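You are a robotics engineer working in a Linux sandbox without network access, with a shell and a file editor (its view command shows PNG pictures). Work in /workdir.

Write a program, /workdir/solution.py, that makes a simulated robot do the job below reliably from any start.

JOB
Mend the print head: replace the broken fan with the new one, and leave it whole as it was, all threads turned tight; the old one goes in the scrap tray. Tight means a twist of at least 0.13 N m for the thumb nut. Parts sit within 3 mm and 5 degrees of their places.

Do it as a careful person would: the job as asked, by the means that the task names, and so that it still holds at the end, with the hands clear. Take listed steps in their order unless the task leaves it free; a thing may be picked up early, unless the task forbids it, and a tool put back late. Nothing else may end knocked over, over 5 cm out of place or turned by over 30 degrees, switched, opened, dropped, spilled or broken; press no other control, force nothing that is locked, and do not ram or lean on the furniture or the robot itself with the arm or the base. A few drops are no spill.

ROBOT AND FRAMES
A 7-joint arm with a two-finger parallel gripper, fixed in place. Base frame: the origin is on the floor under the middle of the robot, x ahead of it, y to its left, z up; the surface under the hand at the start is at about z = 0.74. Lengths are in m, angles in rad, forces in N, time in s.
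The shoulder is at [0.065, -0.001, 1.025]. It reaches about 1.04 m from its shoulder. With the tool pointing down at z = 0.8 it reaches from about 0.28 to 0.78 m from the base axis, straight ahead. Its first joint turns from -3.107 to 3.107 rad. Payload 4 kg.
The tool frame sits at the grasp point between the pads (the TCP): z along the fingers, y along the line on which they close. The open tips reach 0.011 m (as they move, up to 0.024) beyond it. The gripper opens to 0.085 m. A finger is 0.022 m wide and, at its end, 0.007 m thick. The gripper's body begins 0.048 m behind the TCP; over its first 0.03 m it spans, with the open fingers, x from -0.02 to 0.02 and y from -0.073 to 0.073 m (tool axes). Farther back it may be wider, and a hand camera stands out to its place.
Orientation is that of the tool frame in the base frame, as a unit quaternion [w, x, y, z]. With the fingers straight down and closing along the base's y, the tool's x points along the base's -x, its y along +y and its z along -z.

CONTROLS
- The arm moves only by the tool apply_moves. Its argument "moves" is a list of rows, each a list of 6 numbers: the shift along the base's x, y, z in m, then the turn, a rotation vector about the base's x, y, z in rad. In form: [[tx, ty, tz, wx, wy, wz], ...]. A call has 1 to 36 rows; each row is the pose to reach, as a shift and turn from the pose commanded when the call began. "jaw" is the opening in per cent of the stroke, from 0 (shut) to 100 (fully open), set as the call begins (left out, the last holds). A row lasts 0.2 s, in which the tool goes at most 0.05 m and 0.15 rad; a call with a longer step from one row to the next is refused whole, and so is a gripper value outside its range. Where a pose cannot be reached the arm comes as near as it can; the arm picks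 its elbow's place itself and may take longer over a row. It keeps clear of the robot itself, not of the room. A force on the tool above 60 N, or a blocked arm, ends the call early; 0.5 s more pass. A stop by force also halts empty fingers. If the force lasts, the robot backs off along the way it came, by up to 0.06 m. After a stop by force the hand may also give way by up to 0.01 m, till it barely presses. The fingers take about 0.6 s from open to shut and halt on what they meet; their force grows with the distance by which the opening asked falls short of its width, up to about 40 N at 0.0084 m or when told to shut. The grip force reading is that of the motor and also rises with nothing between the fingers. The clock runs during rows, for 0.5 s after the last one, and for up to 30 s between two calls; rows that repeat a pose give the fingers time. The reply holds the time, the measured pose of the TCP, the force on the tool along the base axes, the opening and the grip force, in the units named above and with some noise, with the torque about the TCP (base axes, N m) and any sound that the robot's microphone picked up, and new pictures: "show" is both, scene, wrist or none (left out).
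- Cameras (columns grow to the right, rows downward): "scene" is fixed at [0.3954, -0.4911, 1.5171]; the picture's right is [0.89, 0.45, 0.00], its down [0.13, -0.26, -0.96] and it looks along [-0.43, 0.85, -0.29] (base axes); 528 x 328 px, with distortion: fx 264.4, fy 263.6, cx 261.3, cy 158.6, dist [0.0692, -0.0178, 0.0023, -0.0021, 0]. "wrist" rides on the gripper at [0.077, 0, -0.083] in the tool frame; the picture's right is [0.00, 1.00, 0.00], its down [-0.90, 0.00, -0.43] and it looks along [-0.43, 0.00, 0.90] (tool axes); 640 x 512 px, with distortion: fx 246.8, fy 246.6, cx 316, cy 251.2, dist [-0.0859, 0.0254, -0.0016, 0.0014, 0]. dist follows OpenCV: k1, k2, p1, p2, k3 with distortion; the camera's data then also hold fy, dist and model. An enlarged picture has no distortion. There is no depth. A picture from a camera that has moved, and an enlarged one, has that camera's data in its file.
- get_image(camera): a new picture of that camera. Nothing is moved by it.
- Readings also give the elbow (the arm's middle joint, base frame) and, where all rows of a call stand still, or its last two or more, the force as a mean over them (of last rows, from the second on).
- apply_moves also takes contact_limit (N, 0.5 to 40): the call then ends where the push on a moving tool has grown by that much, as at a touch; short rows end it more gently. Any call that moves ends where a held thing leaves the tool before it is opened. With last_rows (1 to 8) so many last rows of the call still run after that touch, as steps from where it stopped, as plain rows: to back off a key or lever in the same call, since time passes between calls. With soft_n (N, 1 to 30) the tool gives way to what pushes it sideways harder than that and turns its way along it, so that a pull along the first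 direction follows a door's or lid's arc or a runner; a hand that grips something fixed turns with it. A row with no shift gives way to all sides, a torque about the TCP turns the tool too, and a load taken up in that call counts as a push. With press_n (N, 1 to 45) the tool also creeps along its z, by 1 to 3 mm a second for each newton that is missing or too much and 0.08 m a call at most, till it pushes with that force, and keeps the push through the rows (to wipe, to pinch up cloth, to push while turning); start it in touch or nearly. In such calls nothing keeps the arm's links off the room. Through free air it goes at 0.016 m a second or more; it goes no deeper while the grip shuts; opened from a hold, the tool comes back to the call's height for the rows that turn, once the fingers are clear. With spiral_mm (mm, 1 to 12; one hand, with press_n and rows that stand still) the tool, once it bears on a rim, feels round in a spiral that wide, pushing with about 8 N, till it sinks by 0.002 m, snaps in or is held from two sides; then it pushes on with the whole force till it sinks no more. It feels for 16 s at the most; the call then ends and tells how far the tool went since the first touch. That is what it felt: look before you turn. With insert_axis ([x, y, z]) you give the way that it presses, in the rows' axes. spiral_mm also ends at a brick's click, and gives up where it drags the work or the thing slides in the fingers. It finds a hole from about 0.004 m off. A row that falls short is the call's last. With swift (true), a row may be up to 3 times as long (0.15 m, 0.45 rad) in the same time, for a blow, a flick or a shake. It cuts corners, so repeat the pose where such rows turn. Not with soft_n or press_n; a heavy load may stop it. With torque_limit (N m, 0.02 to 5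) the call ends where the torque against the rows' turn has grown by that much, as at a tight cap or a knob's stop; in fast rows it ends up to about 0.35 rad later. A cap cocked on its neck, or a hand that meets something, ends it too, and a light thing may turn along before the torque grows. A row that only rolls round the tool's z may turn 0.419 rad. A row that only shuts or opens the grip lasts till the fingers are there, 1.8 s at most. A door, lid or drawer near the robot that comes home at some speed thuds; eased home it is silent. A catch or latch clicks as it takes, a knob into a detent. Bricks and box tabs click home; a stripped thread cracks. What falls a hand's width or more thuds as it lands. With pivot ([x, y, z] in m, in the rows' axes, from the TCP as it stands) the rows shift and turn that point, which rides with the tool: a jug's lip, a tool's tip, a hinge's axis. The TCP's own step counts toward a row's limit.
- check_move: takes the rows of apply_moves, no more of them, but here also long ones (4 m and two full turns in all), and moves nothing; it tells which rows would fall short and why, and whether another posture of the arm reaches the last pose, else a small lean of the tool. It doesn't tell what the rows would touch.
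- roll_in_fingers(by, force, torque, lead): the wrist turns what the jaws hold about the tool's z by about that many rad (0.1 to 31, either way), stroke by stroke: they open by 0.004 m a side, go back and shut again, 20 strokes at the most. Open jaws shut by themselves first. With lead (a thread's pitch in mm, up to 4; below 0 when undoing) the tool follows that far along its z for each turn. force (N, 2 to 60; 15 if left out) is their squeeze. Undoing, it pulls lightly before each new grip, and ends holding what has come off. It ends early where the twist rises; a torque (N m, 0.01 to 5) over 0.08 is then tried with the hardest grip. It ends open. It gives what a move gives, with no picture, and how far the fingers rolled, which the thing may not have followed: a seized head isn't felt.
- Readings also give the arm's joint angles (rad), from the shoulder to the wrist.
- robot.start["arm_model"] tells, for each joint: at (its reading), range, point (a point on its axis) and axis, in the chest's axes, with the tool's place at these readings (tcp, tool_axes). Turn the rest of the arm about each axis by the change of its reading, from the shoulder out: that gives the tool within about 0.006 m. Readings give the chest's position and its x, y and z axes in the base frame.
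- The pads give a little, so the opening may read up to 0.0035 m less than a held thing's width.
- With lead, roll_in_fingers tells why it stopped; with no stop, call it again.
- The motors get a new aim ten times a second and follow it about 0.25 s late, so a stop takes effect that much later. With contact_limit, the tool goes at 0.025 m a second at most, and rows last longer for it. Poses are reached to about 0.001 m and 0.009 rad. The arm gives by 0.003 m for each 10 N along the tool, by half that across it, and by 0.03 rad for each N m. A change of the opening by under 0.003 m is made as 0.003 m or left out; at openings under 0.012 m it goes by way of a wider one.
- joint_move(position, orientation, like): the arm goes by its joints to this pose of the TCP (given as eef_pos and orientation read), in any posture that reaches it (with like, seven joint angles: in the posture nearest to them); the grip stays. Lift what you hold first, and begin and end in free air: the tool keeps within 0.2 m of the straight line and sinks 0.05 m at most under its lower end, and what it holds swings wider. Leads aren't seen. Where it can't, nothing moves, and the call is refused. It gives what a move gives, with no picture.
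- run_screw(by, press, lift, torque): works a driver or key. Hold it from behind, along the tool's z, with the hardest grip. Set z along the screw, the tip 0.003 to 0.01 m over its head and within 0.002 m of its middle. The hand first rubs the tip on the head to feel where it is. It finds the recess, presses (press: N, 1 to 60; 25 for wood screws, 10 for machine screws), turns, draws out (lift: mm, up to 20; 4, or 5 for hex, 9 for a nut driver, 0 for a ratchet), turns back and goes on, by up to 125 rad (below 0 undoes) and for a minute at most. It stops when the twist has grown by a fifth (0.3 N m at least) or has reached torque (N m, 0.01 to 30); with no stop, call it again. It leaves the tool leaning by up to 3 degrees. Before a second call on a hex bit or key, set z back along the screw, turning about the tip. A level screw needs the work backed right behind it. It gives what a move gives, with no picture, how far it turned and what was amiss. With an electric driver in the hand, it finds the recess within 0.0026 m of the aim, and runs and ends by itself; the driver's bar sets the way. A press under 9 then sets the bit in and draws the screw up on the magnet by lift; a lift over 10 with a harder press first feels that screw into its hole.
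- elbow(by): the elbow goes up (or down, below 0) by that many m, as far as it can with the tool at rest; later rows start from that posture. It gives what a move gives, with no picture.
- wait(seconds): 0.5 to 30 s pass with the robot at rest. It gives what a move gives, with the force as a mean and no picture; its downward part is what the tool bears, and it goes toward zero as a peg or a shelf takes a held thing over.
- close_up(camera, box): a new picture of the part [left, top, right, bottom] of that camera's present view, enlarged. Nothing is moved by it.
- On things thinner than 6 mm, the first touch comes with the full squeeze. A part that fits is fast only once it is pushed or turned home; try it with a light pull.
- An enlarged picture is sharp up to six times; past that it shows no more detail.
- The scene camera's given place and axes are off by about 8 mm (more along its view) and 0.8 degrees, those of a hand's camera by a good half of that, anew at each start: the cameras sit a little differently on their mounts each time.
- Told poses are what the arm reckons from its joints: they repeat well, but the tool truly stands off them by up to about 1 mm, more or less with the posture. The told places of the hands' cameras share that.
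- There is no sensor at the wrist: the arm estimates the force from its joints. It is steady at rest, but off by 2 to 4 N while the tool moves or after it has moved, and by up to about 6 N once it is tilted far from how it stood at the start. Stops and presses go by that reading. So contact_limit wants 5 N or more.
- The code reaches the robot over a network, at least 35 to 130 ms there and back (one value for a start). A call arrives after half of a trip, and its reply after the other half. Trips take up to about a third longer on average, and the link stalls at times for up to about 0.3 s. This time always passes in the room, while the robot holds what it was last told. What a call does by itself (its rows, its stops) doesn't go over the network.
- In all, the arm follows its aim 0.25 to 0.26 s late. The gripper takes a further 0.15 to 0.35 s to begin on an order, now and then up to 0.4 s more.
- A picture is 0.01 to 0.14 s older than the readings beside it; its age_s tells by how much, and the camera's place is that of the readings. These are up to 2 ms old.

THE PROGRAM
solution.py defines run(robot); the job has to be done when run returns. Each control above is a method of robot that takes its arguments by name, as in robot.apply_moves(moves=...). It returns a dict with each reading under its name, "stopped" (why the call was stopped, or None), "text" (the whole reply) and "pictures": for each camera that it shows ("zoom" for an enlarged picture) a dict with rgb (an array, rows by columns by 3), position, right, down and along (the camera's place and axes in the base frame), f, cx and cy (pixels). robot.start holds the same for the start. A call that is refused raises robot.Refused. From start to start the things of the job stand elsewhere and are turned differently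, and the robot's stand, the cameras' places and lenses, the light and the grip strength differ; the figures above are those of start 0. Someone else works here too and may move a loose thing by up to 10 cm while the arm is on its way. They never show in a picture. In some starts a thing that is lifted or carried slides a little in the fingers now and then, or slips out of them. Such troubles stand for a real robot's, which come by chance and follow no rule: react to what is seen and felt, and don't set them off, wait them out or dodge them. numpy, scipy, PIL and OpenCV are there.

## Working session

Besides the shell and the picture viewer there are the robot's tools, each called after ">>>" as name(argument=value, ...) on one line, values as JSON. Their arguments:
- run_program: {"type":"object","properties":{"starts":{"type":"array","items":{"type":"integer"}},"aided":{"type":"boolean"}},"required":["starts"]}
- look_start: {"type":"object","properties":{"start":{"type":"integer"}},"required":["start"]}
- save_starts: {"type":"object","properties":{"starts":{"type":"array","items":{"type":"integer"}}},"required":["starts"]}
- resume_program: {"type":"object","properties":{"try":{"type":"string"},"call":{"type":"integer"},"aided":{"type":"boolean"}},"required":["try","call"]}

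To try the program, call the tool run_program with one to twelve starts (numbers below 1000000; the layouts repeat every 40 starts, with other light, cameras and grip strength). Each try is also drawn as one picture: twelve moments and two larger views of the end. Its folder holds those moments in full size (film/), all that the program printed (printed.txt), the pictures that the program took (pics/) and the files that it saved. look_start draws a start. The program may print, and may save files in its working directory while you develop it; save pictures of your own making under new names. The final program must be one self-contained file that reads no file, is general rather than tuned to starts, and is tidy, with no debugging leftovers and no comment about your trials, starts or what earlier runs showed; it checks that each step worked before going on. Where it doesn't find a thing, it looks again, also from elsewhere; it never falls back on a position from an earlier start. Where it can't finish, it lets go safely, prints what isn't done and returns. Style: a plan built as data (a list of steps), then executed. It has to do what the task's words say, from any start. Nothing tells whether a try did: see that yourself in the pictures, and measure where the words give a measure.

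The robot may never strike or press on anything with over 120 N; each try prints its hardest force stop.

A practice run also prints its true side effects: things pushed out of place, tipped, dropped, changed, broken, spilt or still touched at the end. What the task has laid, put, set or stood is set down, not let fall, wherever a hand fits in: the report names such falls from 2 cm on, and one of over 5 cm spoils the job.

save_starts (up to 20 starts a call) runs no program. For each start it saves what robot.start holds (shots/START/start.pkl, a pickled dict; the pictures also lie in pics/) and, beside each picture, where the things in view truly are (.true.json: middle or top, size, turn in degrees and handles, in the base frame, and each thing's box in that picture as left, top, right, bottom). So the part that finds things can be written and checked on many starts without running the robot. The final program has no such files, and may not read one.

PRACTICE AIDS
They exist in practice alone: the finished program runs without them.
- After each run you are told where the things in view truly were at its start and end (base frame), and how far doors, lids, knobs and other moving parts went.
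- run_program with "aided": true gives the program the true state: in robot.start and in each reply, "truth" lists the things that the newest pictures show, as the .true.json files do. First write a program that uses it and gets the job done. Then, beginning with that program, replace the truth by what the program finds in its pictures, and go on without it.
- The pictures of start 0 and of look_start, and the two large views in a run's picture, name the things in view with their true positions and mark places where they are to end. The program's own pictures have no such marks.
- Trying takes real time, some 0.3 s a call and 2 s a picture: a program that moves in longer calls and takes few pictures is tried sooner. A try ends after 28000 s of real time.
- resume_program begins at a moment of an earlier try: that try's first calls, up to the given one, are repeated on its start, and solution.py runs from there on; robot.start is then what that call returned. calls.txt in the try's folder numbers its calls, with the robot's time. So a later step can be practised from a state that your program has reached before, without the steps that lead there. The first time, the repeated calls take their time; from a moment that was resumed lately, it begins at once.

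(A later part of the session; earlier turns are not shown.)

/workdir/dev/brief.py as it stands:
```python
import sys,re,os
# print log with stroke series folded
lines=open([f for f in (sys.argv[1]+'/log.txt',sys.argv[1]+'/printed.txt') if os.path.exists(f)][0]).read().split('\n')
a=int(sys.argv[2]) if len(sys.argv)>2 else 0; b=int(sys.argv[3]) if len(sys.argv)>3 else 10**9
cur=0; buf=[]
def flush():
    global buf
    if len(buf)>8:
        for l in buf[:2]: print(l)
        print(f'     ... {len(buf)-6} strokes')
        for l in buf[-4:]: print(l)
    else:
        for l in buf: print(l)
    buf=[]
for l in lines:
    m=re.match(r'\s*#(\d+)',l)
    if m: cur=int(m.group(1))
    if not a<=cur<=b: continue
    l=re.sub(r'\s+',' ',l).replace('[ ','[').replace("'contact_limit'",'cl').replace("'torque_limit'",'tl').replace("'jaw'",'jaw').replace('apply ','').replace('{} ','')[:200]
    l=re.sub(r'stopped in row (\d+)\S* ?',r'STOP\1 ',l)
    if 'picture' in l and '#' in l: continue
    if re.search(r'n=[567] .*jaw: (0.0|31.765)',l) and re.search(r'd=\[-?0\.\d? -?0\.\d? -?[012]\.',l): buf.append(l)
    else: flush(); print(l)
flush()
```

>>> run_program(starts=[1,3,5,6,7,8], aided=true)

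```text
start 1: the program ran to its end; ended at 1614 s after 812 calls; force stops 0; side effects: none; picture: runs/024_start1/film.png
truly, at the start (base frame, m): new fan middle [0.287, 0.683, 0.747], turned 49.0 degrees; fan guard middle [0.587, 0.389, 0.807], turned -45.0 degrees; thumb nut middle [0.558, 0.389, 0.809], turned -45.0 degrees; thumb nut middle [0.615, 0.389, 0.809], turned -45.0 degrees; broken fan middle [0.587, 0.389, 0.791], turned -45.0 degrees; scrap tray top [0.397, 0.603, 0.744], turned 46.0 degrees
truly, at the end (base frame, m): new fan middle [0.587, 0.389, 0.791], turned -135.0 degrees; fan guard middle [0.418, 0.43, 0.748], turned -52.0 degrees; thumb nut middle [0.485, 0.485, 0.746], turned -84.0 degrees; thumb nut middle [0.463, 0.434, 0.746], turned -12.0 degrees; broken fan middle [0.401, 0.603, 0.751], turned 173.0 degrees; scrap tray top [0.397, 0.603, 0.744], turned 46.0 degrees; scrap tray middle [0.397, 0.603, 0.754], turned 46.0 degrees; print head leaflet middle [0.592, 0.75, 0.873], turned -32.0 degrees
[88] (forced drop of the front nut at [-119.5   -0.3   55.3])
[91] take off the front thumb nut: the held thing left the tool
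[169] (forced drop of the rear nut at [-119.9  -55.5   55.7])
[172] take off the rear thumb nut: the held thing left the tool
[213] (forced drop of the broken fan at [-95.2   6.2  80.6])
[216] put the broken fan in the scrap tray: the held thing left the tool
[242] (forced drop of the broken fan at [-286.    16.8   39.3])
[245] put the broken fan in the scrap tray: the held thing left the tool
[272] (forced drop of the new fan at [ -0.3  19.3 137.6])
[275] put the new fan on the studs: the held thing left the tool
[316] (forced drop of the guard at [-61.4 -29.7  78.9])
[319] put the fan guard back: the held thing left the tool
[412] put the fan guard back: the arm fell short
[524] put the fan guard back: the arm fell short
[625] put the fan guard back: the arm fell short
[738] put the fan guard back: the arm fell short
[756] put the fan guard back: the arm fell short
[787] put the fan guard back: the arm fell short
[809] put the fan guard back: the arm fell short
[810] Stopped: every attempt failed.
[810] Not done: put the fan guard back; screw on the front thumb nut; screw on the rear thumb nut; tighten the front thumb nut; tighten the rear thumb nut; check that the broken fan is in the tray; check the print head; take the hand away.

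start 3: the program ran to its end; ended at 503 s after 264 calls; force stops 0; side effects: none; picture: runs/024_start3/film.png
truly, at the start (base frame, m): new fan middle [0.348, 0.444, 0.747], turned 158.0 degrees; fan guard middle [0.622, 0.283, 0.807], turned -45.0 degrees; thumb nut middle [0.594, 0.283, 0.809], turned -45.0 degrees; thumb nut middle [0.65, 0.283, 0.809], turned -45.0 degrees; broken fan middle [0.622, 0.283, 0.791], turned -45.0 degrees; scrap tray top [0.449, 0.544, 0.744], turned 9.0 degrees; scrap tray middle [0.449, 0.544, 0.754], turned 9.0 degrees
truly, at the end (base frame, m): new fan middle [0.348, 0.444, 0.747], turned 158.0 degrees; fan guard middle [0.622, 0.283, 0.807], turned -45.0 degrees; thumb nut middle [0.54, 0.367, 0.746], turned 94.0 degrees; thumb nut middle [0.669, 0.473, 0.75], turned 87.0 degrees; broken fan middle [0.622, 0.283, 0.791], turned -45.0 degrees; scrap tray top [0.449, 0.544, 0.744], turned 9.0 degrees; scrap tray middle [0.449, 0.544, 0.754], turned 9.0 degrees; print head leaflet middle [0.675, 0.638, 0.873], turned -51.0 degrees
[161] (forced drop of the rear nut at [-17.7  54.5 135.9])
[164] take off the rear thumb nut: the held thing left the tool
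[179] take off the rear thumb nut: the arm fell short
[193] take off the rear thumb nut: the arm fell short
[206] take off the rear thumb nut: the arm fell short
[220] take off the rear thumb nut: the arm fell short
[233] take off the rear thumb nut: the arm fell short
[247] take off the rear thumb nut: the arm fell short
[260] take off the rear thumb nut: the arm fell short
[261] Stopped: every attempt failed.
[261] Not done: take off the rear thumb nut; take off the fan guard; put the broken fan in the scrap tray; put the new fan on the studs; put the fan guard back; screw on the front thumb nut; screw on the rear thumb nut; tighten the front thumb nut; tighten the rear thumb nut; check that the broken fan is in the tray; check the print head; take the hand away.

start 5: the program ran to its end; ended at 1313 s after 744 calls; force stops 0; side effects: ph nut1 on the floor; picture: runs/024_start5/film.png
truly, at the start (base frame, m): new fan middle [0.277, 0.551, 0.747], turned -41.0 degrees; fan guard middle [0.551, 0.283, 0.807], turned -45.0 degrees; thumb nut middle [0.523, 0.283, 0.809], turned -45.0 degrees; thumb nut middle [0.58, 0.283, 0.809], turned -45.0 degrees; broken fan middle [0.551, 0.283, 0.791], turned -45.0 degrees; scrap tray top [0.443, 0.456, 0.744], turned 61.0 degrees; scrap tray middle [0.443, 0.456, 0.754], turned 61.0 degrees
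truly, at the end (base frame, m): new fan middle [0.551, 0.283, 0.791], turned -46.0 degrees; fan guard middle [0.552, 0.283, 0.807], turned -46.0 degrees; thumb nut middle [0.567, 0.441, 0.746], turned 36.0 degrees; broken fan middle [0.444, 0.457, 0.751], turned 24.0 degrees; scrap tray top [0.443, 0.456, 0.744], turned 61.0 degrees; scrap tray middle [0.443, 0.456, 0.754], turned 61.0 degrees
[87] (forced drop of the front nut at [-19.4 -19.9  85. ])
[90] take off the front thumb nut: the held thing left the tool
[205] (forced drop of the guard at [-80.2 -41.1  68.9])
[208] take off the fan guard: the held thing left the tool
[288] (forced drop of the guard at [-113.5   27.8   61.4])
[291] put the fan guard back: the held thing left the tool
[365] screw on the front thumb nut: the front nut is not where it was seen
[414] (forced drop of the front nut at [-101.1    6.9  111.3])
[417] screw on the front thumb nut: the held thing left the tool
[483] screw on the front thumb nut: the front nut did not come up in the fingers
[547] screw on the front thumb nut: the front nut did not come up in the fingers
[633] screw on the front thumb nut: the front nut is not where it was seen
[691] screw on the front thumb nut: the front nut did not come up in the fingers
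[730] screw on the front thumb nut: the front nut is not where it was seen
[741] screw on the front thumb nut: the front nut is not where it was seen
[742] Stopped: every attempt failed.
[742] Not done: screw on the front thumb nut; screw on the rear thumb nut; tighten the front thumb nut; tighten the rear thumb nut; check that the broken fan is in the tray; check the print head; take the hand away.

start 6: the program ran to its end; ended at 1400 s after 819 calls; force stops 0; side effects: none; picture: runs/024_start6/film.png
truly, at the start (base frame, m): new fan middle [0.25, 0.734, 0.747], turned -145.0 degrees; fan guard middle [0.481, 0.354, 0.807], turned -45.0 degrees; thumb nut middle [0.452, 0.354, 0.809], turned -45.0 degrees; thumb nut middle [0.509, 0.354, 0.809], turned -45.0 degrees; broken fan middle [0.481, 0.354, 0.791], turned -45.0 degrees; scrap tray top [0.195, 0.6, 0.744], turned 158.0 degrees; scrap tray middle [0.195, 0.6, 0.754], turned 158.0 degrees
truly, at the end (base frame, m): new fan middle [0.481, 0.353, 0.791], turned -135.0 degrees; fan guard middle [0.48, 0.354, 0.807], turned -136.0 degrees; thumb nut middle [0.452, 0.354, 0.809], turned 15.0 degrees; thumb nut middle [0.509, 0.354, 0.809], turned -119.0 degrees; broken fan middle [0.224, 0.599, 0.751], turned -75.0 degrees; scrap tray top [0.195, 0.6, 0.744], turned 158.0 degrees; print head leaflet middle [0.581, 0.639, 0.873], turned -57.0 degrees; scrap tray middle [0.195, 0.6, 0.754], turned 158.0 degrees
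[91] (forced drop of the front nut at [-132.9    6.1  102.7])
[94] take off the front thumb nut: the held thing left the tool
[129] take off the front thumb nut: the arm fell short
[210] take off the rear thumb nut: stopped in row 6: the held thing left the tool; the commanded pose is now the measured one
[235] (forced drop of the guard at [-132.    76.    32.8])
[238] take off the fan guard: the held thing left the tool
[268] (forced drop of the broken fan at [-375.8   -7.    72.7])
[271] put the broken fan in the scrap tray: the held thing left the tool
[354] (forced drop of the front nut at [-127.5   -1.    33.3])
[357] screw on the front thumb nut: the held thing left the tool
[455] (forced drop of the rear nut at [20.1 19.8 84.5])
[458] screw on the rear thumb nut: the held thing left the tool
[549] (forced drop of the rear nut at [-21.7  15.6  85. ])
[552] screw on the rear thumb nut: the held thing left the tool
[584] screw on the rear thumb nut: the rear nut does not catch the thread
[819] The print head is mended.

start 7: the program ran to its end; ended at 2374 s after 1411 calls; force stops 0; side effects: none; picture: runs/024_start7/film.png
truly, at the start (base frame, m): new fan middle [0.271, 0.608, 0.747], turned -66.0 degrees; fan guard middle [0.622, 0.354, 0.807], turned -45.0 degrees; thumb nut middle [0.594, 0.354, 0.809], turned -45.0 degrees; thumb nut middle [0.65, 0.354, 0.809], turned -45.0 degrees; broken fan middle [0.622, 0.354, 0.791], turned -45.0 degrees; scrap tray top [0.531, 0.544, 0.744], turned 65.0 degrees
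truly, at the end (base frame, m): new fan middle [0.622, 0.355, 0.791], turned -45.0 degrees; fan guard middle [0.623, 0.354, 0.807], turned -45.0 degrees; thumb nut middle [0.594, 0.354, 0.81], turned 156.0 degrees; broken fan middle [0.531, 0.544, 0.751], turned -80.0 degrees; scrap tray top [0.531, 0.544, 0.744], turned 65.0 degrees; scrap tray middle [0.531, 0.544, 0.754], turned 65.0 degrees
[163] (forced drop of the rear nut at [-87.2 -30.8  66. ])
[166] take off the rear thumb nut: the held thing left the tool
[190] (forced drop of the guard at [-86.4 -34.7  67.2])
[193] take off the fan guard: the held thing left the tool
[211] (forced drop of the guard at [-104.7  -27.9   38.3])
[214] take off the fan guard: the held thing left the tool
[303] (forced drop of the front nut at [-109.6   -7.1   85.9])
[306] screw on the front thumb nut: the held thing left the tool
[409] screw on the front thumb nut: the front nut did not run down its stud
[449] (forced drop of the front nut at [-149.9  -49.2   81.9])
[452] screw on the front thumb nut: the held thing left the tool
[603] screw on the front thumb nut: the arm fell short
[639] screw on the front thumb nut: the fingers met something on the way to the front nut
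[672] screw on the front thumb nut: the fingers met something on the way to the front nut
[803] (forced drop of the rear nut at [-18.2   2.1  86.4])
[806] screw on the rear thumb nut: the held thing left the tool
[1117] screw on the rear thumb nut: the rear nut is not where it was seen
[1218] screw on the rear thumb nut: the arm fell short
[1222] screw on the rear thumb nut: the rear nut slipped out of the fingers
[1258] screw on the rear thumb nut: the fingers met something on the way to the rear nut
[1366] screw on the rear thumb nut: the fingers met something on the way to the rear nut
[1409] Stopped: the fingers cannot get at the rear nut.
[1409] Not done: screw on the rear thumb nut; tighten the front thumb nut; tighten the rear thumb nut; check that the broken fan is in the tray; check the print head; take the hand away.

start 8: the program ran to its end; ended at 1419 s after 805 calls; force stops 0; side effects: none; picture: runs/024_start8/film.png
truly, at the start (base frame, m): new fan middle [0.25, 0.394, 0.747], turned 25.0 degrees; fan guard middle [0.445, 0.318, 0.807], turned -45.0 degrees; thumb nut middle [0.417, 0.318, 0.809], turned -45.0 degrees; thumb nut middle [0.474, 0.318, 0.809], turned -45.0 degrees; broken fan middle [0.445, 0.318, 0.791], turned -45.0 degrees; scrap tray top [0.185, 0.535, 0.744], turned 149.0 degrees
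truly, at the end (base frame, m): new fan middle [0.445, 0.319, 0.791], turned 45.0 degrees; fan guard middle [0.445, 0.319, 0.807], turned -135.0 degrees; thumb nut middle [0.417, 0.318, 0.809], turned -90.0 degrees; thumb nut middle [0.474, 0.318, 0.809], turned 107.0 degrees; broken fan middle [0.185, 0.534, 0.751], turned 28.0 degrees; scrap tray top [0.185, 0.535, 0.744], turned 149.0 degrees; scrap tray middle [0.185, 0.535, 0.754], turned 149.0 degrees; print head leaflet middle [0.518, 0.625, 0.873], turned -41.0 degrees
[160] (forced drop of the rear nut at [-0.1 13.4 86.2])
[163] take off the rear thumb nut: the held thing left the tool
[189] take off the rear thumb nut: the rear nut is not where it was seen
[200] take off the rear thumb nut: the rear nut is not where it was seen
[211] take off the rear thumb nut: the rear nut is not where it was seen
[330] take off the rear thumb nut: the rear nut does not come to lie flat
[340] (forced drop of the guard at [-105.6   80.7  113.7])
[343] take off the fan guard: the held thing left the tool
[362] (forced drop of the broken fan at [-22.4  -2.4  80.6])
[365] put the broken fan in the scrap tray: the held thing left the tool
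[392] (forced drop of the broken fan at [-336.3  -33.    24.6])
[395] put the broken fan in the scrap tray: the held thing left the tool
[422] (forced drop of the new fan at [-144.1  -45.5   85.5])
[425] put the new fan on the studs: the held thing left the tool
[453] (forced drop of the new fan at [-108.2   -0.3   39.5])
[456] put the new fan on the studs: the held thing left the tool
[521] screw on the front thumb nut: the front nut does not catch the thread
[805] The print head is mended.
```

```bash
cd /workdir && python3 dev/brief.py runs/024_start3 160 195; python3 dev/brief.py runs/024_start6 94 135 | grep -v glimpse
```

```text
 #160 367s n=6 d=[-23.7 40.5 1.5] -> [-24.7 34.3 109.8] w=19.2 F=[0.9, -1.3, -1.7] Tz=-0.12 j3=-0.2 j5=0.2 j6=1.3 j7=-0.2 
 #161 370s n=11 d=[0. 0. 40.] -> [-25. 33.8 149.8] w=19.2 F=[-1.8, 0.0, -1.0] Tz=-0.05 j3=0.5 j5=0.1 j6=-0.6 j7=-0.5 
>> (forced drop of the rear nut at [-17.7 54.5 135.9])
 #162 371s n=3 d=[0. 0. 0.] {jaw: 46.118} -> [-25. 33.9 149.8] w=39.1 F=[-1.4, -0.4, -0.9] Tz=0.05 j3=0.5 j5=0.1 j6=-0.6 j7=-0.5 
 #163 372s n=2 d=[0. 0. 15.] -> [-24.7 34.1 164.9] w=39.1 F=[-1.3, -1.3, -1.7] Tz=0.09 j3=0.5 j5=0.2 j6=-0.6 j7=-0.5 
 #164 374s n=2 d=[0. 0. 0.] {jaw: 0.0} -> [-24.7 34.1 164.9] w=0.0 F=[-1.4, -1.3, -1.7] Tz=0.09 j3=0.5 j5=0.2 j6=-0.6 j7=-0.5 
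>> take off the rear thumb nut: the held thing left the tool
 #165 375s n=3 d=[-15.3 -7. 10.8] -> [-30.9 18.5 175.1] w=0.0 F=[0.0, 0.4, -2.0] Tz=-0.2 j3=0.5 j5=0.2 j6=-0.6 j7=-0.4 
 #166 378s n=12 d=[-122.1 -101.4 124.8] -> [-45.5 -140. 300.8] w=0.0 F=[0.8, -0.3, -1.2] Tz=-0.02 j3=-0.1 j5=0.1 j6=1.4 j7=-0.1 
 #167 379s joint n=1 d=[0. 0. 0.] {'position': [0.4902238826039163, 0.21529365482390028, 1.04], 'orientation': [np.float64(1.4411313035535942e-17), np.float64(0.9719095693765681), np.float64(0.2353546
 #168 382s n=8 d=[124.1 99.2 -79.6] {jaw: 100.0} -> [-28.3 16.2 220.3] w=85.2 F=[0.2, -0.5, -0.9] Tz=0.13 j3=-0.0 j5=0.0 j6=1.5 j7=0.0 
 glimpse v020 NUT at [-102.4 169.2 7.4] share=0.77 merit=20 [-97.3 171.4 6. ] yaw=45.3 tilt=82.7
 glimpse v021 NUT at [-295.4 -96.7 22.4] share=0.62 merit=7 [-301.1 -90.5 21.3] yaw=23.5 tilt=65.9
 glimpse v022 NUT at [-315.7 -62.7 22.4] share=0.61 merit=10 [-313.1 -65.2 17.6] yaw=44.9 tilt=41.5
 glimpse v023 NUT at [-300.7 -94.9 22.4] share=0.53 merit=5 [-293.1 -86.2 20.3] yaw=59.3 tilt=68.8
 glimpse v024 NUT at [-289.8 -57. 7.5] share=0.55 merit=8 [-284.1 -53.2 3. ] yaw=39.1 tilt=44.1
 glimpse v025 NUT at [-317.4 -68. 22.4] share=0.60 merit=11 [-311.8 -64.5 18.6] yaw=38.9 tilt=42.1
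 glimpse v026 NUT at [-314.1 -84.8 22.4] share=0.45 merit=3 [-311.8 -88.3 27.9] yaw=-26.1 tilt=147.8
 #177 392s n=15 d=[42.1 149.9 -134.3] {jaw: 100.0} -> [-104.1 151.3 85.8] w=85.2 F=[0.3, 0.3, -2.5] Tz=-0.07 j3=0.2 j5=-0.2 j6=1.2 j7=-1.2 
 #179 394s n=12 d=[0.1 0.1 -0. ] {jaw: 100.0} -> [-104.3 149.7 85.9] w=85.2 F=[0.4, -1.1, -1.6] Tz=0.07 j3=0.2 j5=-0.2 j6=1.6 j7=-0.5 
>> take off the rear thumb nut: the arm fell short
 #180 396s n=3 d=[-1. -1.6 19.9] -> [-104.6 147.3 105.9] w=85.2 F=[0.0, -2.7, -1.6] Tz=-0.02 j3=0.2 j5=-0.2 j6=1.6 j7=-0.5 
 #181 398s n=8 d=[-39.4 -147.1 114.2] {jaw: 100.0} -> [-28.2 15.4 219.7] w=85.2 F=[0.5, -1.8, 0.0] Tz=-0.09 j3=0.1 j5=-0.1 j6=1.5 j7=0.1 
 glimpse v029 NUT at [-103.6 166.5 7.4] share=0.96 merit=30 [-95. 170.4 15.2] yaw=44.0 tilt=87.5
 glimpse v030 NUT at [-296.5 -95.9 22.4] share=0.58 merit=6 [-296.1 -85.3 22.9] yaw=84.3 tilt=83.4
 glimpse v031 NUT at [12.8 -8.9 70.1] share=0.59 merit=12 [18.1 -11.9 79.8] yaw=-104.9 tilt=147.4
 glimpse v032 NUT at [-301.8 -94.1 22.4] share=0.61 merit=6 [-302.7 -91.2 19.9] yaw=22.7 tilt=65.6
 glimpse v033 NUT at [-289.3 -54.4 7.5] share=0.70 merit=10 [-295.8 -57.7 15.3] yaw=-27.8 tilt=151.2
 glimpse v034 NUT at [-316.9 -68.9 22.4] share=0.57 merit=9 [-310.5 -63.4 19.2] yaw=38.4 tilt=45.6
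 glimpse v035 NUT at [-100.1 166.5 7.4] share=0.96 merit=30 [-94.9 170.4 15.2] yaw=44.2 tilt=87.8
 glimpse v036 NUT at [-381.6 43.2 20.4] share=0.59 merit=6 [-371.3 44.6 17.2] yaw=48.1 tilt=57.0
 #191 409s n=15 d=[43.2 148.2 -125.6] {jaw: 100.0} -> [-102.6 151.5 94.5] w=85.2 F=[1.0, -0.5, -0.9] Tz=-0.02 j3=0.3 j5=-0.3 j6=1.3 j7=-1.2 
 #193 412s n=12 d=[0. -0.1 -0. ] {jaw: 100.0} -> [-102.6 149.2 94.4] w=85.2 F=[0.6, -1.2, -1.7] Tz=-0.05 j3=0.3 j5=-0.3 j6=1.6 j7=-0.6 
>> take off the rear thumb nut: the arm fell short
 #194 413s n=4 d=[-1. -1.7 19.9] -> [-101.7 146.6 113.1] w=85.2 F=[0.4, -0.6, -1.4] Tz=-0.19 j3=0.3 j5=-0.4 j6=1.6 j7=-0.6 
 #195 415s n=8 d=[-40.2 -145.4 105.7] {jaw: 100.0} -> [-28. 16. 219.5] w=85.2 F=[0.5, -0.9, -1.7] Tz=-0.04 j3=0.3 j5=-0.2 j6=1.5 j7=0.1 
 #94 215s n=2 d=[0. 0. 0.] {jaw: 0.0} -> [-116.4 0.3 135.4] w=0.0 F=[-1.0, -1.0, 0.4] Tz=-0.15 j3=-1.1 j5=0.3 j6=0.6 j7=1.2 
>> take off the front thumb nut: the held thing left the tool
 #95 216s n=4 d=[5.7 -12.9 14.2] -> [-102.8 -5.2 150.3] w=0.0 F=[-0.8, -1.2, -1.5] Tz=-0.18 j3=-1.2 j5=0.3 j6=0.7 j7=1.2 
 #96 220s elbow n=1 d=[0. 0. 0.] {'by': 0.4} -> [-103.2 -5.2 150. ] w=0.0 F=[-1.2, 1.0, -0.2] Tz=-0.12 j3=-0.1 j5=-0.9 j6=0.9 j7=2.2 
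 #97 224s n=16 d=[-36.3 -2.5 70. ] {jaw: 100.0} -> [-127.2 -32.3 219.9] w=85.3 F=[-1.7, -0.1, -1.4] Tz=0.02 j3=0.6 j5=-0.3 j6=1.2 j7=0.3 
 #106 231s elbow n=1 d=[0. 0. 0.] {'by': 0.4} -> [-127.2 -32.2 219.9] w=85.3 F=[-2.4, -1.2, -1.3] Tz=0.01 j3=0.4 j5=-0.2 j6=1.2 j7=0.2 
 #107 234s n=13 d=[-12.3 15. -127.6] {jaw: 100.0} -> [-146.4 -30.8 92.2] w=85.3 F=[-1.1, 0.8, 0.6] Tz=0.07 j3=0.6 j5=-0.5 j6=1.0 j7=-0.9 
 #109 236s elbow n=1 d=[0. 0. 0.] {'by': 0.4} -> [-146.2 -30.5 92.6] w=85.3 F=[1.3, -0.6, -0.5] Tz=0.03 j3=0.4 j5=-0.3 j6=0.9 j7=-1.0 
 #110 239s n=12 d=[-0. 0.2 -0.2] {jaw: 100.0} -> [-146.4 -30.4 91.8] w=85.3 F=[-1.4, 0.4, 0.4] Tz=0.08 j3=-0.0 j5=0.0 j6=0.9 j7=0.1 
 #111 242s n=11 d=[-0. 0.2 -0.2] {jaw: 100.0} -> [-146.9 -30.1 92.1] w=85.3 F=[-1.8, 0.9, 0.0] Tz=0.05 j3=-0.4 j5=0.3 j6=0.9 j7=1.1 
 examine [16, 23, 24] NUT share=0.88 merit=80 [-152.6 -35.4 10.4] yaw=37.8 tilt=89.7 centre=[-146.6 -30.8 10.5] | truth [(array([-148.7, -31.8, 10.7]), 90), (array([19.2, 20.3, 69.7]), 0)]
 placed front nut [-152.6 -35.4 10.4] yaw=37.9 tilt=89.7
 grasp front nut w=19 yaw-easy=-1.09 pitch=-0.30 roll=0.00 part tilt=1.57
 #113 246s n=11 d=[10.9 -1.6 -9.8] {jaw: np.float64(32.235)} -> [-138.6 -23.4 82.6] w=27.5 F=[-0.9, -0.3, 0.3] Tz=0.12 j3=0.0 j5=-0.0 j6=1.2 j7=0.0 
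 #114 249s n=10 d=[8.9 -1.3 -8. ] {jaw: np.float64(32.235)} -> [-130.4 -18. 74.2] w=27.5 F=[-0.8, 1.2, 0.5] Tz=0.12 j3=0.1 j5=-0.4 j6=1.2 j7=-0.7 
 fit v025 NUT share=0.90 [-152.5 -36.2 10.1] yaw=38.9 tilt=89.7
 placed front nut [-152.5 -36.2 10.1] yaw=38.9 tilt=89.7
 grasp front nut w=19 yaw-easy=-1.07 pitch=-0.30 roll=0.00 part tilt=1.57
 #116 251s n=7 d=[-8.8 0.7 -27. ] {cl: 12} -> [-137.4 -24.3 47. ] w=27.5 F=[-1.3, 0.7, -0.2] Tz=0.08 j3=0.1 j5=-0.4 j6=1.1 j7=-0.7 
 #117 252s n=2 d=[0.1 0.1 0.1] {cl: 12} -> [-137.3 -24.2 47.3] w=27.5 F=[-1.1, 0.6, 0.0] Tz=0.06 j3=0.1 j5=-0.4 j6=1.1 j7=-0.7 
 #118 254s n=5 d=[-5.9 0.6 -19.1] {cl: 8} -> [-142.1 -27.7 27.8] w=27.5 F=[-0.3, 0.0, 0.4] Tz=0.05 j3=0.1 j5=-0.4 j6=1.1 j7=-0.7 
 #119 255s n=2 d=[0. 0. 0.] {jaw: 0.0} -> [-142. -27.6 27.9] w=20.0 F=[0.3, 0.4, -0.3] Tz=0.06 j3=0.1 j5=-0.4 j6=1.1 j7=-0.7 
 #120 257s n=4 d=[0. 0. 10.] {cl: 20} -> [-142.4 -27.8 38.4] w=20.0 F=[-0.5, 0.0, -1.3] Tz=-0.15 j3=0.1 j5=-0.4 j6=1.1 j7=-0.7 
 putting front nut at [-144. -0. -0.] yaw-easy=-2.00 pitch=1.00 part tilt=0.27
 #121 262s n=20 d=[9.8 34.3 40.2] -> [-158.6 3.6 78.1] w=20.0 F=[-0.7, -0.9, -0.3] Tz=0.31 j3=0.9 j5=-0.0 j6=1.9 j7=-2.1 
 fit v027 NUT share=1.00 [-145.3 -1. 57.9] yaw=-12.4 tilt=15.0 in hand [9.6 1.4 -22.6] tilt=72.5 (was [7.7 0.1 -21. ])
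 fit v027 NUT share=1.00 [-145.3 -1. 58. ] yaw=-12.4 tilt=15.0 in hand [9.5 1.3 -22.6] tilt=72.5 (was [7.7 0.1 -21. ])
 putting front nut at [-144. -0. -0.] yaw-easy=-2.00 pitch=1.00 part tilt=0.27
 #124 265s elbow n=1 d=[0. 0. 0.] {'by': 0.4} -> [-158.6 3.5 78.2] w=20.0 F=[-2.1, 0.5, -0.3] Tz=0.34 j3=0.4 j5=0.4 j6=1.9 j7=-2.2 
 #125 267s n=3 d=[0.5 1.2 -34.9] -> [-160. 4.9 43.1] w=20.0 F=[-0.4, 0.3, -0.3] Tz=0.2 j3=0.4 j5=0.4 j6=1.9 j7=-2.3 
 #126 269s n=10 d=[0. 0. -24.] {cl: 6} -> [-159.7 4.9 23.4] w=20.0 F=[-0.4, -1.8, 2.0] Tz=0.35 j3=0.4 j5=0.4 j6=1.9 j7=-2.3 STOP10 the force on the tool changed by as much 
 #127 271s n=2 d=[0. 0. 0.] {jaw: 23.529} -> [-159.9 5. 23.4] w=20.0 F=[-1.0, -0.6, 1.0] Tz=0.35 j3=0.4 j5=0.4 j6=1.9 j7=-2.3 
 #128 272s n=2 d=[0. 0. 0.] {jaw: 32.941} -> [-159.8 5. 23.4] w=28.1 F=[-0.7, -1.0, 0.9] Tz=0.35 j3=0.4 j5=0.4 j6=1.9 j7=-2.3 
 #129 274s n=5 d=[-21.6 34.1 26. ] -> [-188.4 11.1 42.8] w=28.1 F=[-1.2, -1.0, -0.6] Tz=0.36 j3=0.8 j5=0.0 j6=2.1 j7=-2.2 
>> take off the front thumb nut: the arm fell short
 #130 275s n=4 d=[-9. 14.2 10.9] -> [-193.1 10.1 45.8] w=28.1 F=[-2.2, -0.4, -0.2] Tz=0.45 j3=0.8 j5=0.0 j6=2.0 j7=-2.2 
 #131 276s elbow n=1 d=[0. 0. 0.] {'by': 0.4} -> [-193.3 10.3 46.6] w=28.1 F=[-1.0, -0.3, 0.5] Tz=0.27 j3=0.5 j5=0.3 j6=2.1 j7=-2.2 
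 #132 282s n=25 d=[4. -73.4 173.4] {jaw: 100.0} -> [-138.7 -38.9 219.8] w=85.3 F=[-0.2, 0.8, -0.3] Tz=-0.1 j3=-0.4 j5=0.2 j6=1.2 j7=-0.2 
```

```bash
cd /workdir && python3 dev/brief.py runs/024_start1 314 420 | grep -v glimpse | cut -c1-230
```

```text
 #314 630s n=2 d=[0. 0. 0.] {jaw: 0.0} -> [-184.6 -87.3 29.4] w=14.5 F=[-1.7, 1.0, 1.4] Tz=-0.02 j3=0.2 j5=-0.3 j6=0.9 j7=-0.8 
 #315 631s n=4 d=[0. 0. 10.] {cl: 20} -> [-184.8 -87.7 39.5] w=14.5 F=[-1.7, 2.3, -2.0] Tz=-0.16 j3=0.2 j5=-0.2 j6=0.9 j7=-0.8 
 #316 634s n=8 d=[128.5 -45.1 68.2] -> [-61.9 -28.9 107.9] w=14.5 F=[-2.4, 1.7, -1.6] Tz=0.07 j3=0.3 j5=-0.2 j6=1.2 j7=-0.6 
>> (forced drop of the guard at [-61.4 -29.7 78.9])
 #317 635s n=3 d=[0. 0. 0.] {jaw: 40.588} -> [-62. -28.8 107.9] w=34.3 F=[-2.2, 1.8, -1.5] Tz=0.06 j3=0.3 j5=-0.2 j6=1.2 j7=-0.6 
 #318 636s n=2 d=[0. 0. 15.] -> [-61.9 -28.8 122.7] w=34.3 F=[-1.9, 0.8, -1.3] Tz=-0.05 j3=0.3 j5=-0.2 j6=1.2 j7=-0.6 
 #319 638s n=2 d=[0. 0. 0.] {jaw: 0.0} -> [-62. -28.7 122.8] w=0.0 F=[-1.9, 0.8, -1.3] Tz=-0.05 j3=0.3 j5=-0.2 j6=1.2 j7=-0.6 
>> put the fan guard back: the held thing left the tool
 #320 639s n=4 d=[0. 0. 20.] -> [-62. -28.3 142.8] w=0.0 F=[-0.5, 2.0, -2.1] Tz=-0.15 j3=0.3 j5=-0.2 j6=1.3 j7=-0.6 
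 #321 641s n=7 d=[-30. -27.4 77.1] {jaw: 100.0} -> [-63.1 -69.4 219.9] w=85.2 F=[-2.0, 1.0, -1.2] Tz=-0.17 j3=0.1 j5=-0.1 j6=1.3 j7=0.1 
 #325 646s n=11 d=[-21.6 78.3 -121.9] {jaw: 100.0} -> [-133.8 -29. 97.3] w=85.2 F=[-1.8, -0.2, 0.5] Tz=-0.11 j3=0.4 j5=-0.3 j6=1.2 j7=-1.1 
 #327 649s n=12 d=[-0.1 0. 0.2] {jaw: 100.0} -> [-133.9 -29.1 97.7] w=85.2 F=[-2.1, 1.5, -0.5] Tz=0.0 j3=0.0 j5=-0.0 j6=1.1 j7=0.1 
 #328 652s n=11 d=[-0.1 0. 0.1] {jaw: 100.0} -> [-134.5 -29.2 98. ] w=85.2 F=[-2.1, 1.3, -0.7] Tz=-0.08 j3=-0.2 j5=0.2 j6=1.1 j7=1.2 
 examine [84, 86, 87] GUARD share=0.98 merit=173 [-134.8 -29.4 18.4] yaw=-165.8 tilt=179.1 centre=[-134.8 -29.5 15.4] | truth [(array([-135.6, -30.3, 10.1]), 180)]
 placed guard [-134.8 -29.4 18.4] yaw=-165.8 tilt=179.1
 grasp guard w=51 yaw-easy=0.18 pitch=-0.30 roll=-0.00 part tilt=3.13
 #330 656s n=11 d=[8.4 16.4 -21.9] {jaw: np.float64(69.176)} -> [-139.8 -11.3 76.3] w=59.2 F=[-3.3, 1.0, -0.8] Tz=0.12 j3=0.0 j5=0.0 j6=1.9 j7=0.2 
 fit v088 GUARD share=1.00 [-134.8 -29.6 18.4] yaw=-165.8 tilt=179.3
 placed guard [-134.8 -29.6 18.4] yaw=-165.8 tilt=179.3
 grasp guard w=51 yaw-easy=0.18 pitch=-0.30 roll=0.00 part tilt=3.13
 #332 658s n=7 d=[-4.5 -7.3 -26.8] {cl: 12} -> [-138.2 -20. 49.3] w=59.2 F=[-2.3, 0.7, -0.3] Tz=0.13 j3=0.0 j5=0.0 j6=1.7 j7=0.2 
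 #333 660s n=5 d=[-3. -5.1 -19.1] {cl: 8} -> [-136.6 -25.6 31. ] w=59.2 F=[-2.5, 0.6, -0.6] Tz=0.07 j3=0.0 j5=0.0 j6=1.6 j7=0.2 
 #334 662s n=2 d=[0. 0. 0.] {jaw: 0.0} -> [-136.6 -25.7 30.8] w=50.8 F=[-2.5, 0.5, -0.6] Tz=0.06 j3=0.0 j5=0.0 j6=1.6 j7=0.2 
 #335 663s n=4 d=[0. 0. 10.] {cl: 20} -> [-136.6 -25.4 40.4] w=50.8 F=[-2.5, 1.5, -2.0] Tz=0.2 j3=0.0 j5=0.0 j6=1.7 j7=0.2 
 putting guard at [-188. -88. -0.] yaw-easy=-1.87 pitch=1.00 part tilt=1.86
 #336 669s n=26 d=[-88.3 3.4 47.7] -> [-201.6 -86. 87.8] w=50.8 F=[-2.1, 2.6, 1.2] Tz=-0.03 j3=1.0 j5=-0.1 j6=1.7 j7=-2.0 
 fit v090 GUARD share=0.93 [-190.1 -87. 80.3] yaw=81.0 tilt=106.1 in hand [0. -0.2 -13.8] tilt=163.3 (was [0.4 0.8 -13. ])
 fit v090 GUARD share=0.93 [-190.1 -87. 80.3] yaw=81.0 tilt=106.1 in hand [0. -0.2 -13.8] tilt=163.3 (was [0.4 0.8 -13. ])
 putting guard at [-188. -88. -0.] yaw-easy=-1.87 pitch=1.00 part tilt=1.85
 #339 671s elbow n=1 d=[0. 0. 0.] {'by': 0.4} -> [-201.8 -85.4 88.4] w=50.8 F=[-2.5, 2.1, 0.2] Tz=0.25 j3=0.3 j5=0.5 j6=1.7 j7=-2.2 
 #340 673s n=3 d=[-1.2 -0.3 -35.2] -> [-202.7 -86.5 52.6] w=50.8 F=[-3.1, 2.0, 0.6] Tz=0.34 j3=0.3 j5=0.5 j6=1.7 j7=-2.2 
 #341 675s n=10 d=[0. 0. -24.] {cl: 6} -> [-201.8 -87.2 33.9] w=50.8 F=[-3.2, 2.2, 2.5] Tz=0.42 j3=0.3 j5=0.5 j6=1.7 j7=-2.3 STOP10 the force on the tool changed by as much 
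 #342 677s n=2 d=[0. 0. 0.] {jaw: 59.765} -> [-202. -87.2 33.8] w=50.8 F=[-3.2, 2.4, 1.9] Tz=0.39 j3=0.3 j5=0.5 j6=1.7 j7=-2.3 
 #343 678s n=2 d=[0. 0. 0.] {jaw: 69.176} -> [-202. -87.2 33.8] w=58.8 F=[-3.2, 2.3, 1.9] Tz=0.42 j3=0.3 j5=0.5 j6=1.7 j7=-2.3 
 #344 680s n=5 d=[-25.1 31.6 25.9] -> [-242.1 -82.2 59.9] w=58.8 F=[-3.3, 1.2, -0.7] Tz=0.4 j3=0.3 j5=0.5 j6=1.9 j7=-2.2 
 #345 685s n=25 d=[9.4 -72.5 160.2] {jaw: 100.0} -> [-183.8 -126.8 220.1] w=84.8 F=[-1.9, 1.0, -0.6] Tz=-0.02 j3=-0.5 j5=0.3 j6=1.3 j7=-0.2 
 #349 689s elbow n=1 d=[0. 0. 0.] {'by': 0.4} -> [-184.8 -127.2 219.9] w=84.8 F=[-1.0, 0.8, -0.3] Tz=0.13 j3=-0.4 j5=0.3 j6=1.2 j7=-0.2 
 #350 692s n=13 d=[43.5 8.2 -123.9] {jaw: 100.0} -> [-159. -90.5 96.2] w=84.8 F=[-0.8, 0.5, 1.0] Tz=-0.12 j3=-0.0 j5=0.0 j6=1.0 j7=-1.3 
 #352 695s n=12 d=[-0.1 0.1 -0.1] {jaw: 100.0} -> [-159.2 -90.5 96.3] w=84.8 F=[-0.5, 1.3, -1.1] Tz=-0.12 j3=-0.4 j5=0.4 j6=1.0 j7=-0.1 
 #353 698s n=11 d=[-0.1 0.1 -0. ] {jaw: 100.0} -> [-159.6 -90.4 96.5] w=84.8 F=[-2.1, -0.2, -0.1] Tz=-0.17 j3=-0.7 j5=0.6 j6=1.1 j7=0.9 
 examine [92, 94, 95] GUARD share=1.00 merit=180 [-159.5 -90.9 17.3] yaw=86.4 tilt=179.3 centre=[-159.5 -90.9 14.3] | truth [(array([-159.8, -91.1, 9.1]), 180)]
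 placed guard [-159.5 -90.9 17.3] yaw=86.4 tilt=179.3
 grasp guard w=51 yaw-easy=1.38 pitch=-0.70 roll=-0.01 part tilt=3.13
 #355 701s elbow n=1 d=[0. 0. 0.] {'by': 0.4} -> [-160.1 -90.8 96.1] w=84.8 F=[-1.1, 1.8, 0.0] Tz=-0.13 j3=-0.0 j5=0.0 j6=1.0 j7=1.3 
 #356 703s n=7 d=[-26.4 29.6 -33. ] {jaw: np.float64(69.176)} -> [-199.2 -88.2 63.4] w=58.8 F=[-2.3, 1.3, -0.2] Tz=0.28 j3=0.3 j5=0.4 j6=1.4 j7=0.9 
 fit v096 GUARD share=0.96 [-159.9 -90.9 17.5] yaw=86.5 tilt=179.4
 placed guard [-159.9 -90.9 17.5] yaw=86.5 tilt=179.4
 grasp guard w=51 yaw-easy=1.38 pitch=-0.70 roll=-0.00 part tilt=3.13
 #358 705s n=7 d=[11.3 -13.3 -21.3] {cl: 12} -> [-181.5 -89.3 41.5] w=58.8 F=[-4.0, 3.2, 1.7] Tz=0.37 j3=0.3 j5=0.4 j6=1.3 j7=0.9 
 #359 706s n=2 d=[-0.3 0. 0.2] {cl: 12} -> [-182.5 -90.2 41.9] w=58.8 F=[-3.0, 2.6, 0.4] Tz=0.27 j3=0.3 j5=0.4 j6=1.3 j7=0.9 
 #360 707s n=2 d=[0.2 -0. 0. ] {cl: 12} -> [-182.3 -90. 41.9] w=58.8 F=[-3.0, 2.5, 0.4] Tz=0.26 j3=0.3 j5=0.4 j6=1.3 j7=0.9 
 #361 708s n=5 d=[8.5 -9.7 -15.3] {cl: 8} -> [-168.9 -90.9 26.7] w=58.8 F=[-3.4, 3.2, 1.6] Tz=0.26 j3=0.3 j5=0.4 j6=1.3 j7=0.9 
 #362 710s n=2 d=[0. 0. 0.] {jaw: 0.0} -> [-169.1 -90.8 26.9] w=50.8 F=[-3.3, 3.2, 1.6] Tz=0.24 j3=0.3 j5=0.4 j6=1.3 j7=0.9 
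 #363 712s n=4 d=[0. 0. 10.] {cl: 20} -> [-169.2 -90.7 36.6] w=50.8 F=[-2.8, 3.7, -1.3] Tz=0.1 j3=0.3 j5=0.4 j6=1.3 j7=0.9 
 putting guard at [-188. -88. -0.] yaw-easy=-1.87 pitch=1.00 part tilt=1.45
 #364 717s n=21 d=[-9.9 13.3 31.5] -> [-185.3 -88.2 68.3] w=50.8 F=[-1.9, 0.7, -1.2] Tz=-0.11 j3=0.4 j5=-0.3 j6=0.7 j7=-0.0 
 #365 721s n=20 d=[-9.4 12.7 20. ] -> [-201. -86. 88.3] w=50.8 F=[-3.3, 2.1, -1.3] Tz=0.24 j3=1.3 j5=-0.4 j6=1.7 j7=-1.8 
 fit v098 GUARD share=0.87 [-189. -87.5 80.4] yaw=87.0 tilt=82.9 in hand [0.2 0.1 -14.4] tilt=140.5 (was [1. 0.5 -13.1])
 fit v098 GUARD share=0.87 [-189. -87.5 80.4] yaw=87.1 tilt=82.9 in hand [0.2 0.1 -14.4] tilt=140.5 (was [1. 0.5 -13.1])
 putting guard at [-188. -88. -0.] yaw-easy=-1.88 pitch=1.00 part tilt=1.45
 #368 725s elbow n=1 d=[0. 0. 0.] {'by': 0.4} -> [-201. -85.7 88.1] w=50.8 F=[-3.6, 2.1, -2.3] Tz=0.47 j3=0.4 j5=0.4 j6=1.7 j7=-2.2 
 #369 726s n=3 d=[-1.7 0.9 -34.9] -> [-203.4 -86.3 53. ] w=50.8 F=[-4.1, 1.1, 0.4] Tz=0.42 j3=0.4 j5=0.4 j6=1.7 j7=-2.2 
 #370 728s n=10 d=[0. 0. -24.] {cl: 6} -> [-202.6 -86.1 33.7] w=50.8 F=[-3.2, 1.6, 2.0] Tz=0.41 j3=0.4 j5=0.4 j6=1.7 j7=-2.2 STOP10 the force on the tool changed by as much 
 #371 730s n=2 d=[0. 0. 0.] {jaw: 59.765} -> [-202.7 -86.3 33.6] w=50.8 F=[-3.4, 1.7, 1.3] Tz=0.43 j3=0.4 j5=0.4 j6=1.7 j7=-2.2 
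 #372 731s n=2 d=[0. 0. 0.] {jaw: 69.176} -> [-202.7 -86.3 33.6] w=58.8 F=[-3.4, 1.7, 1.3] Tz=0.41 j3=0.4 j5=0.4 j6=1.7 j7=-2.2 
 #373 732s n=5 d=[-24.9 31.7 26. ] -> [-242.3 -81.2 58.9] w=58.8 F=[-3.8, 1.7, -0.8] Tz=0.3 j3=0.4 j5=0.4 j6=1.9 j7=-2.2 
 #374 738s n=25 d=[8.9 -73.7 160.7] {jaw: 100.0} -> [-184.3 -127.1 220.3] w=85.2 F=[-2.0, 1.2, -3.2] Tz=0.12 j3=-0.4 j5=0.3 j6=1.2 j7=-0.2 
 #378 744s n=13 d=[48.3 2.1 -124.3] {jaw: 100.0} -> [-151.5 -91.2 95.9] w=85.2 F=[-1.5, 0.9, -1.5] Tz=0.06 j3=-0.0 j5=0.0 j6=1.0 j7=-1.3 
 #380 747s n=12 d=[-0. -0.1 -0. ] {jaw: 100.0} -> [-150.8 -91.7 95.7] w=85.2 F=[-1.6, 2.1, -0.7] Tz=-0.03 j3=-0.4 j5=0.4 j6=1.0 j7=-0.1 
 #381 750s n=11 d=[-0. -0. -0.] {jaw: 100.0} -> [-151.3 -91.6 95.3] w=85.2 F=[-1.7, 0.3, -0.6] Tz=0.05 j3=-0.7 j5=0.6 j6=1.1 j7=0.9 
 examine [100, 102, 103] GUARD share=1.00 merit=180 [-151.1 -91.8 17.3] yaw=173.0 tilt=179.6 centre=[-151.1 -91.8 14.3] | truth [(array([-152. , -91.8, 9.1]), 180)]
 placed guard [-151.1 -91.8 17.3] yaw=173.0 tilt=179.6
 grasp guard w=51 yaw-easy=-1.78 pitch=-0.80 roll=0.01 part tilt=3.13
 #383 753s elbow n=1 d=[0. 0. 0.] {'by': 0.4} -> [-151.5 -91.6 95.6] w=85.2 F=[-2.2, 0.8, -1.8] Tz=0.05 j3=0.0 j5=-0.0 j6=1.0 j7=1.3 
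 #384 756s n=14 d=[15.1 -19.1 -16.3] {jaw: np.float64(69.176)} -> [-127.2 -94. 79.7] w=59.2 F=[-1.3, 1.7, -2.4] Tz=0.08 j3=0.4 j5=-0.4 j6=1.7 j7=-0.1 
 #385 759s n=13 d=[13. -16.4 -13.9] {jaw: np.float64(69.176)} -> [-106. -96.8 66.1] w=59.2 F=[-0.2, 1.2, 0.0] Tz=0.17 j3=0.3 j5=-1.1 j6=1.4 j7=-0.7 
 fit v104 GUARD share=0.90 [-150.4 -91.8 17.5] yaw=173.4 tilt=179.8
 placed guard [-150.4 -91.8 17.5] yaw=173.4 tilt=179.8
 grasp guard w=51 yaw-easy=-1.77 pitch=-0.80 roll=0.00 part tilt=3.14
 #387 761s n=7 d=[-12. 15.5 -19.6] {cl: 12} -> [-126.2 -94.4 45.6] w=59.2 F=[0.2, -1.2, -1.7] Tz=-0.14 j3=0.3 j5=-1.1 j6=1.3 j7=-0.6 
 #388 762s n=2 d=[0.2 -0.1 0.2] {cl: 12} -> [-126. -94.3 45.8] w=59.2 F=[0.2, -1.1, -1.7] Tz=-0.13 j3=0.3 j5=-1.1 j6=1.3 j7=-0.6 
 #389 764s n=6 d=[-9. 11.2 -13.9] {cl: 8} -> [-140.4 -93. 32.6] w=59.2 F=[1.6, -0.5, -2.0] Tz=-0.14 j3=0.3 j5=-1.1 j6=1.3 j7=-0.6 
 #390 766s n=2 d=[0. 0. 0.] {jaw: 0.0} -> [-139.9 -92.9 32.3] w=50.8 F=[1.2, -1.2, -2.3] Tz=-0.23 j3=0.3 j5=-1.1 j6=1.3 j7=-0.6 
 #391 767s n=4 d=[0. 0. 10.] {cl: 20} -> [-139.8 -92.8 42.3] w=50.8 F=[0.1, 0.6, -4.1] Tz=-0.17 j3=0.3 j5=-1.1 j6=1.3 j7=-0.6 
 putting guard at [-188. -88. -0.] yaw-easy=1.18 pitch=0.70 part tilt=1.64
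 #392 771s n=14 d=[-11. 11.2 29.3] -> [-155.8 -93.2 71.9] w=50.8 F=[-0.9, 1.2, -1.5] Tz=-0.14 j3=0.4 j5=-0.4 j6=1.0 j7=-0.0 
 #393 774s n=14 d=[-11. 11.2 20.8] -> [-171.5 -91.8 93. ] w=50.8 F=[-0.7, -0.2, -3.5] Tz=-0.16 j3=-0.6 j5=-0.3 j6=0.7 j7=1.7 
 fit v106 GUARD share=0.95 [-184.5 -88.1 78.8] yaw=-13.9 tilt=94.5 in hand [-1.2 0.4 -19.5] tilt=134.6 (was [-3.3 0.1 -17.8])
 fit v106 GUARD share=0.93 [-184.5 -88.1 78.5] yaw=-13.9 tilt=94.5 in hand [-1.1 0.4 -19.8] tilt=134.7 (was [-3.3 0.1 -17.8])
 putting guard at [-188. -88. -0.] yaw-easy=-1.58 pitch=0.80 part tilt=1.55
 #396 777s elbow n=1 d=[0. 0. 0.] {'by': 0.4} -> [-171.6 -92.7 92.6] w=50.8 F=[-0.3, 1.2, -2.5] Tz=-0.1 j3=-0.0 j5=-0.9 j6=0.9 j7=2.2 
 #397 781s n=14 d=[-12.5 13.8 -18.2] -> [-189.7 -91.3 74.3] w=50.8 F=[-2.4, 0.9, -0.4] Tz=-0.06 j3=0.6 j5=-2.3 j6=0.1 j7=1.7 
 #398 784s n=13 d=[-10.4 11.5 -16.1] -> [-205.2 -90.3 58. ] w=50.8 F=[-3.1, 2.6, 0.4] Tz=0.12 j3=0.4 j5=-2.7 j6=-1.2 j7=1.0 
 #399 787s n=10 d=[0. 0. -24.] {cl: 6} -> [-205.1 -90.7 39.1] w=50.8 F=[-3.5, 2.4, 2.4] Tz=0.38 j3=0.3 j5=-2.7 j6=-1.2 j7=1.0 STOP10 the force on the tool changed by as much 
 #400 788s n=2 d=[0. 0. 0.] {jaw: 59.765} -> [-205.1 -90.7 39.1] w=51.2 F=[-3.3, 2.4, 1.6] Tz=0.36 j3=0.3 j5=-2.7 j6=-1.2 j7=1.0 
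 #401 790s n=2 d=[0. 0. 0.] {jaw: 69.647} -> [-205.1 -90.7 39.1] w=59.2 F=[-3.3, 2.3, 1.6] Tz=0.38 j3=0.3 j5=-2.7 j6=-1.2 j7=1.0 
 #402 791s n=5 d=[-28.4 19.4 33.5] -> [-239.8 -97.1 72.9] w=59.2 F=[-2.5, 2.0, -1.3] Tz=0.14 j3=0.3 j5=-2.7 j6=-1.3 j7=1.0 
 #403 795s n=15 d=[17.2 -60.8 147.3] {jaw: 100.0} -> [-184.1 -127.3 220.3] w=85.2 F=[-2.5, 1.3, -2.4] Tz=-0.1 j3=-0.8 j5=-2.6 j6=-1.3 j7=2.8 
 #407 799s elbow n=1 d=[0. 0. 0.] {'by': 0.4} -> [-184.1 -127.4 219.8] w=85.2 F=[-1.9, 1.7, -2.1] Tz=-0.13 j3=-0.4 j5=-2.9 j6=-1.2 j7=3.0 
 #408 802s n=13 d=[53.1 11.2 -123. ] {jaw: 100.0} -> [-154.8 -82.2 96.3] w=85.2 F=[-0.6, 1.0, -0.5] Tz=0.09 j3=-0.5 j5=-2.7 j6=-1.1 j7=1.6 
 #410 804s elbow n=1 d=[0. 0. 0.] {'by': 0.4} -> [-154.6 -82.6 96.3] w=85.2 F=[-1.1, 2.5, -0.9] Tz=0.02 j3=-0.2 j5=-3.0 j6=-1.0 j7=1.8 
 #411 807s n=12 d=[0.3 0.2 0.2] {jaw: 100.0} -> [-153.7 -81.4 96.1] w=85.2 F=[-1.5, 1.0, -0.9] Tz=-0.02 j3=-0.8 j5=-2.5 j6=-1.1 j7=2.8 
 #412 809s n=11 d=[0.2 0.1 0.2] {jaw: 100.0} -> [-154.7 -82.5 96.3] w=85.2 F=[-1.0, 2.3, -0.5] Tz=0.16 j3=-1.9 j5=-1.5 j6=-1.9 j7=3.1 
>> put the fan guard back: the arm fell short
 #413 811s n=4 d=[0. -0.1 20. ] -> [-154.8 -82.5 116.7] w=85.2 F=[-1.7, 1.5, -2.8] Tz=-0.02 j3=-1.9 j5=-1.6 j6=-1.9 j7=3.1 
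 #414 813s n=9 d=[30.6 -152.7 184.8] -> [-152.9 -82.1 115.8] w=85.2 F=[-2.7, 2.3, -1.5] Tz=-0.07 j3=-1.9 j5=-1.6 j6=-1.9 j7=3.1 
 #415 826s joint n=1 d=[0. 0. 0.] {'position': [0.450299437000891, 0.2866937739096236, 1.04], 'orientation': [np.float64(1.9242021598774976e-17), np.float64(0.9493415684265568), np.float64(0.314246060
 #416 828s n=8 d=[-83.2 140.9 -81.3] {jaw: 100.0} -> [-183.6 -128. 219.5] w=85.2 F=[-0.9, -0.3, -0.7] Tz=-0.07 j3=-0.1 j5=0.1 j6=1.2 j7=-0.0 
 #420 834s n=13 d=[53.4 11.9 -123.7] {jaw: 100.0} -> [-154.3 -81.3 96.5] w=85.2 F=[-1.0, 1.1, -1.7] Tz=0.06 j3=0.2 j5=-0.2 j6=1.0 j7=-1.2 
```

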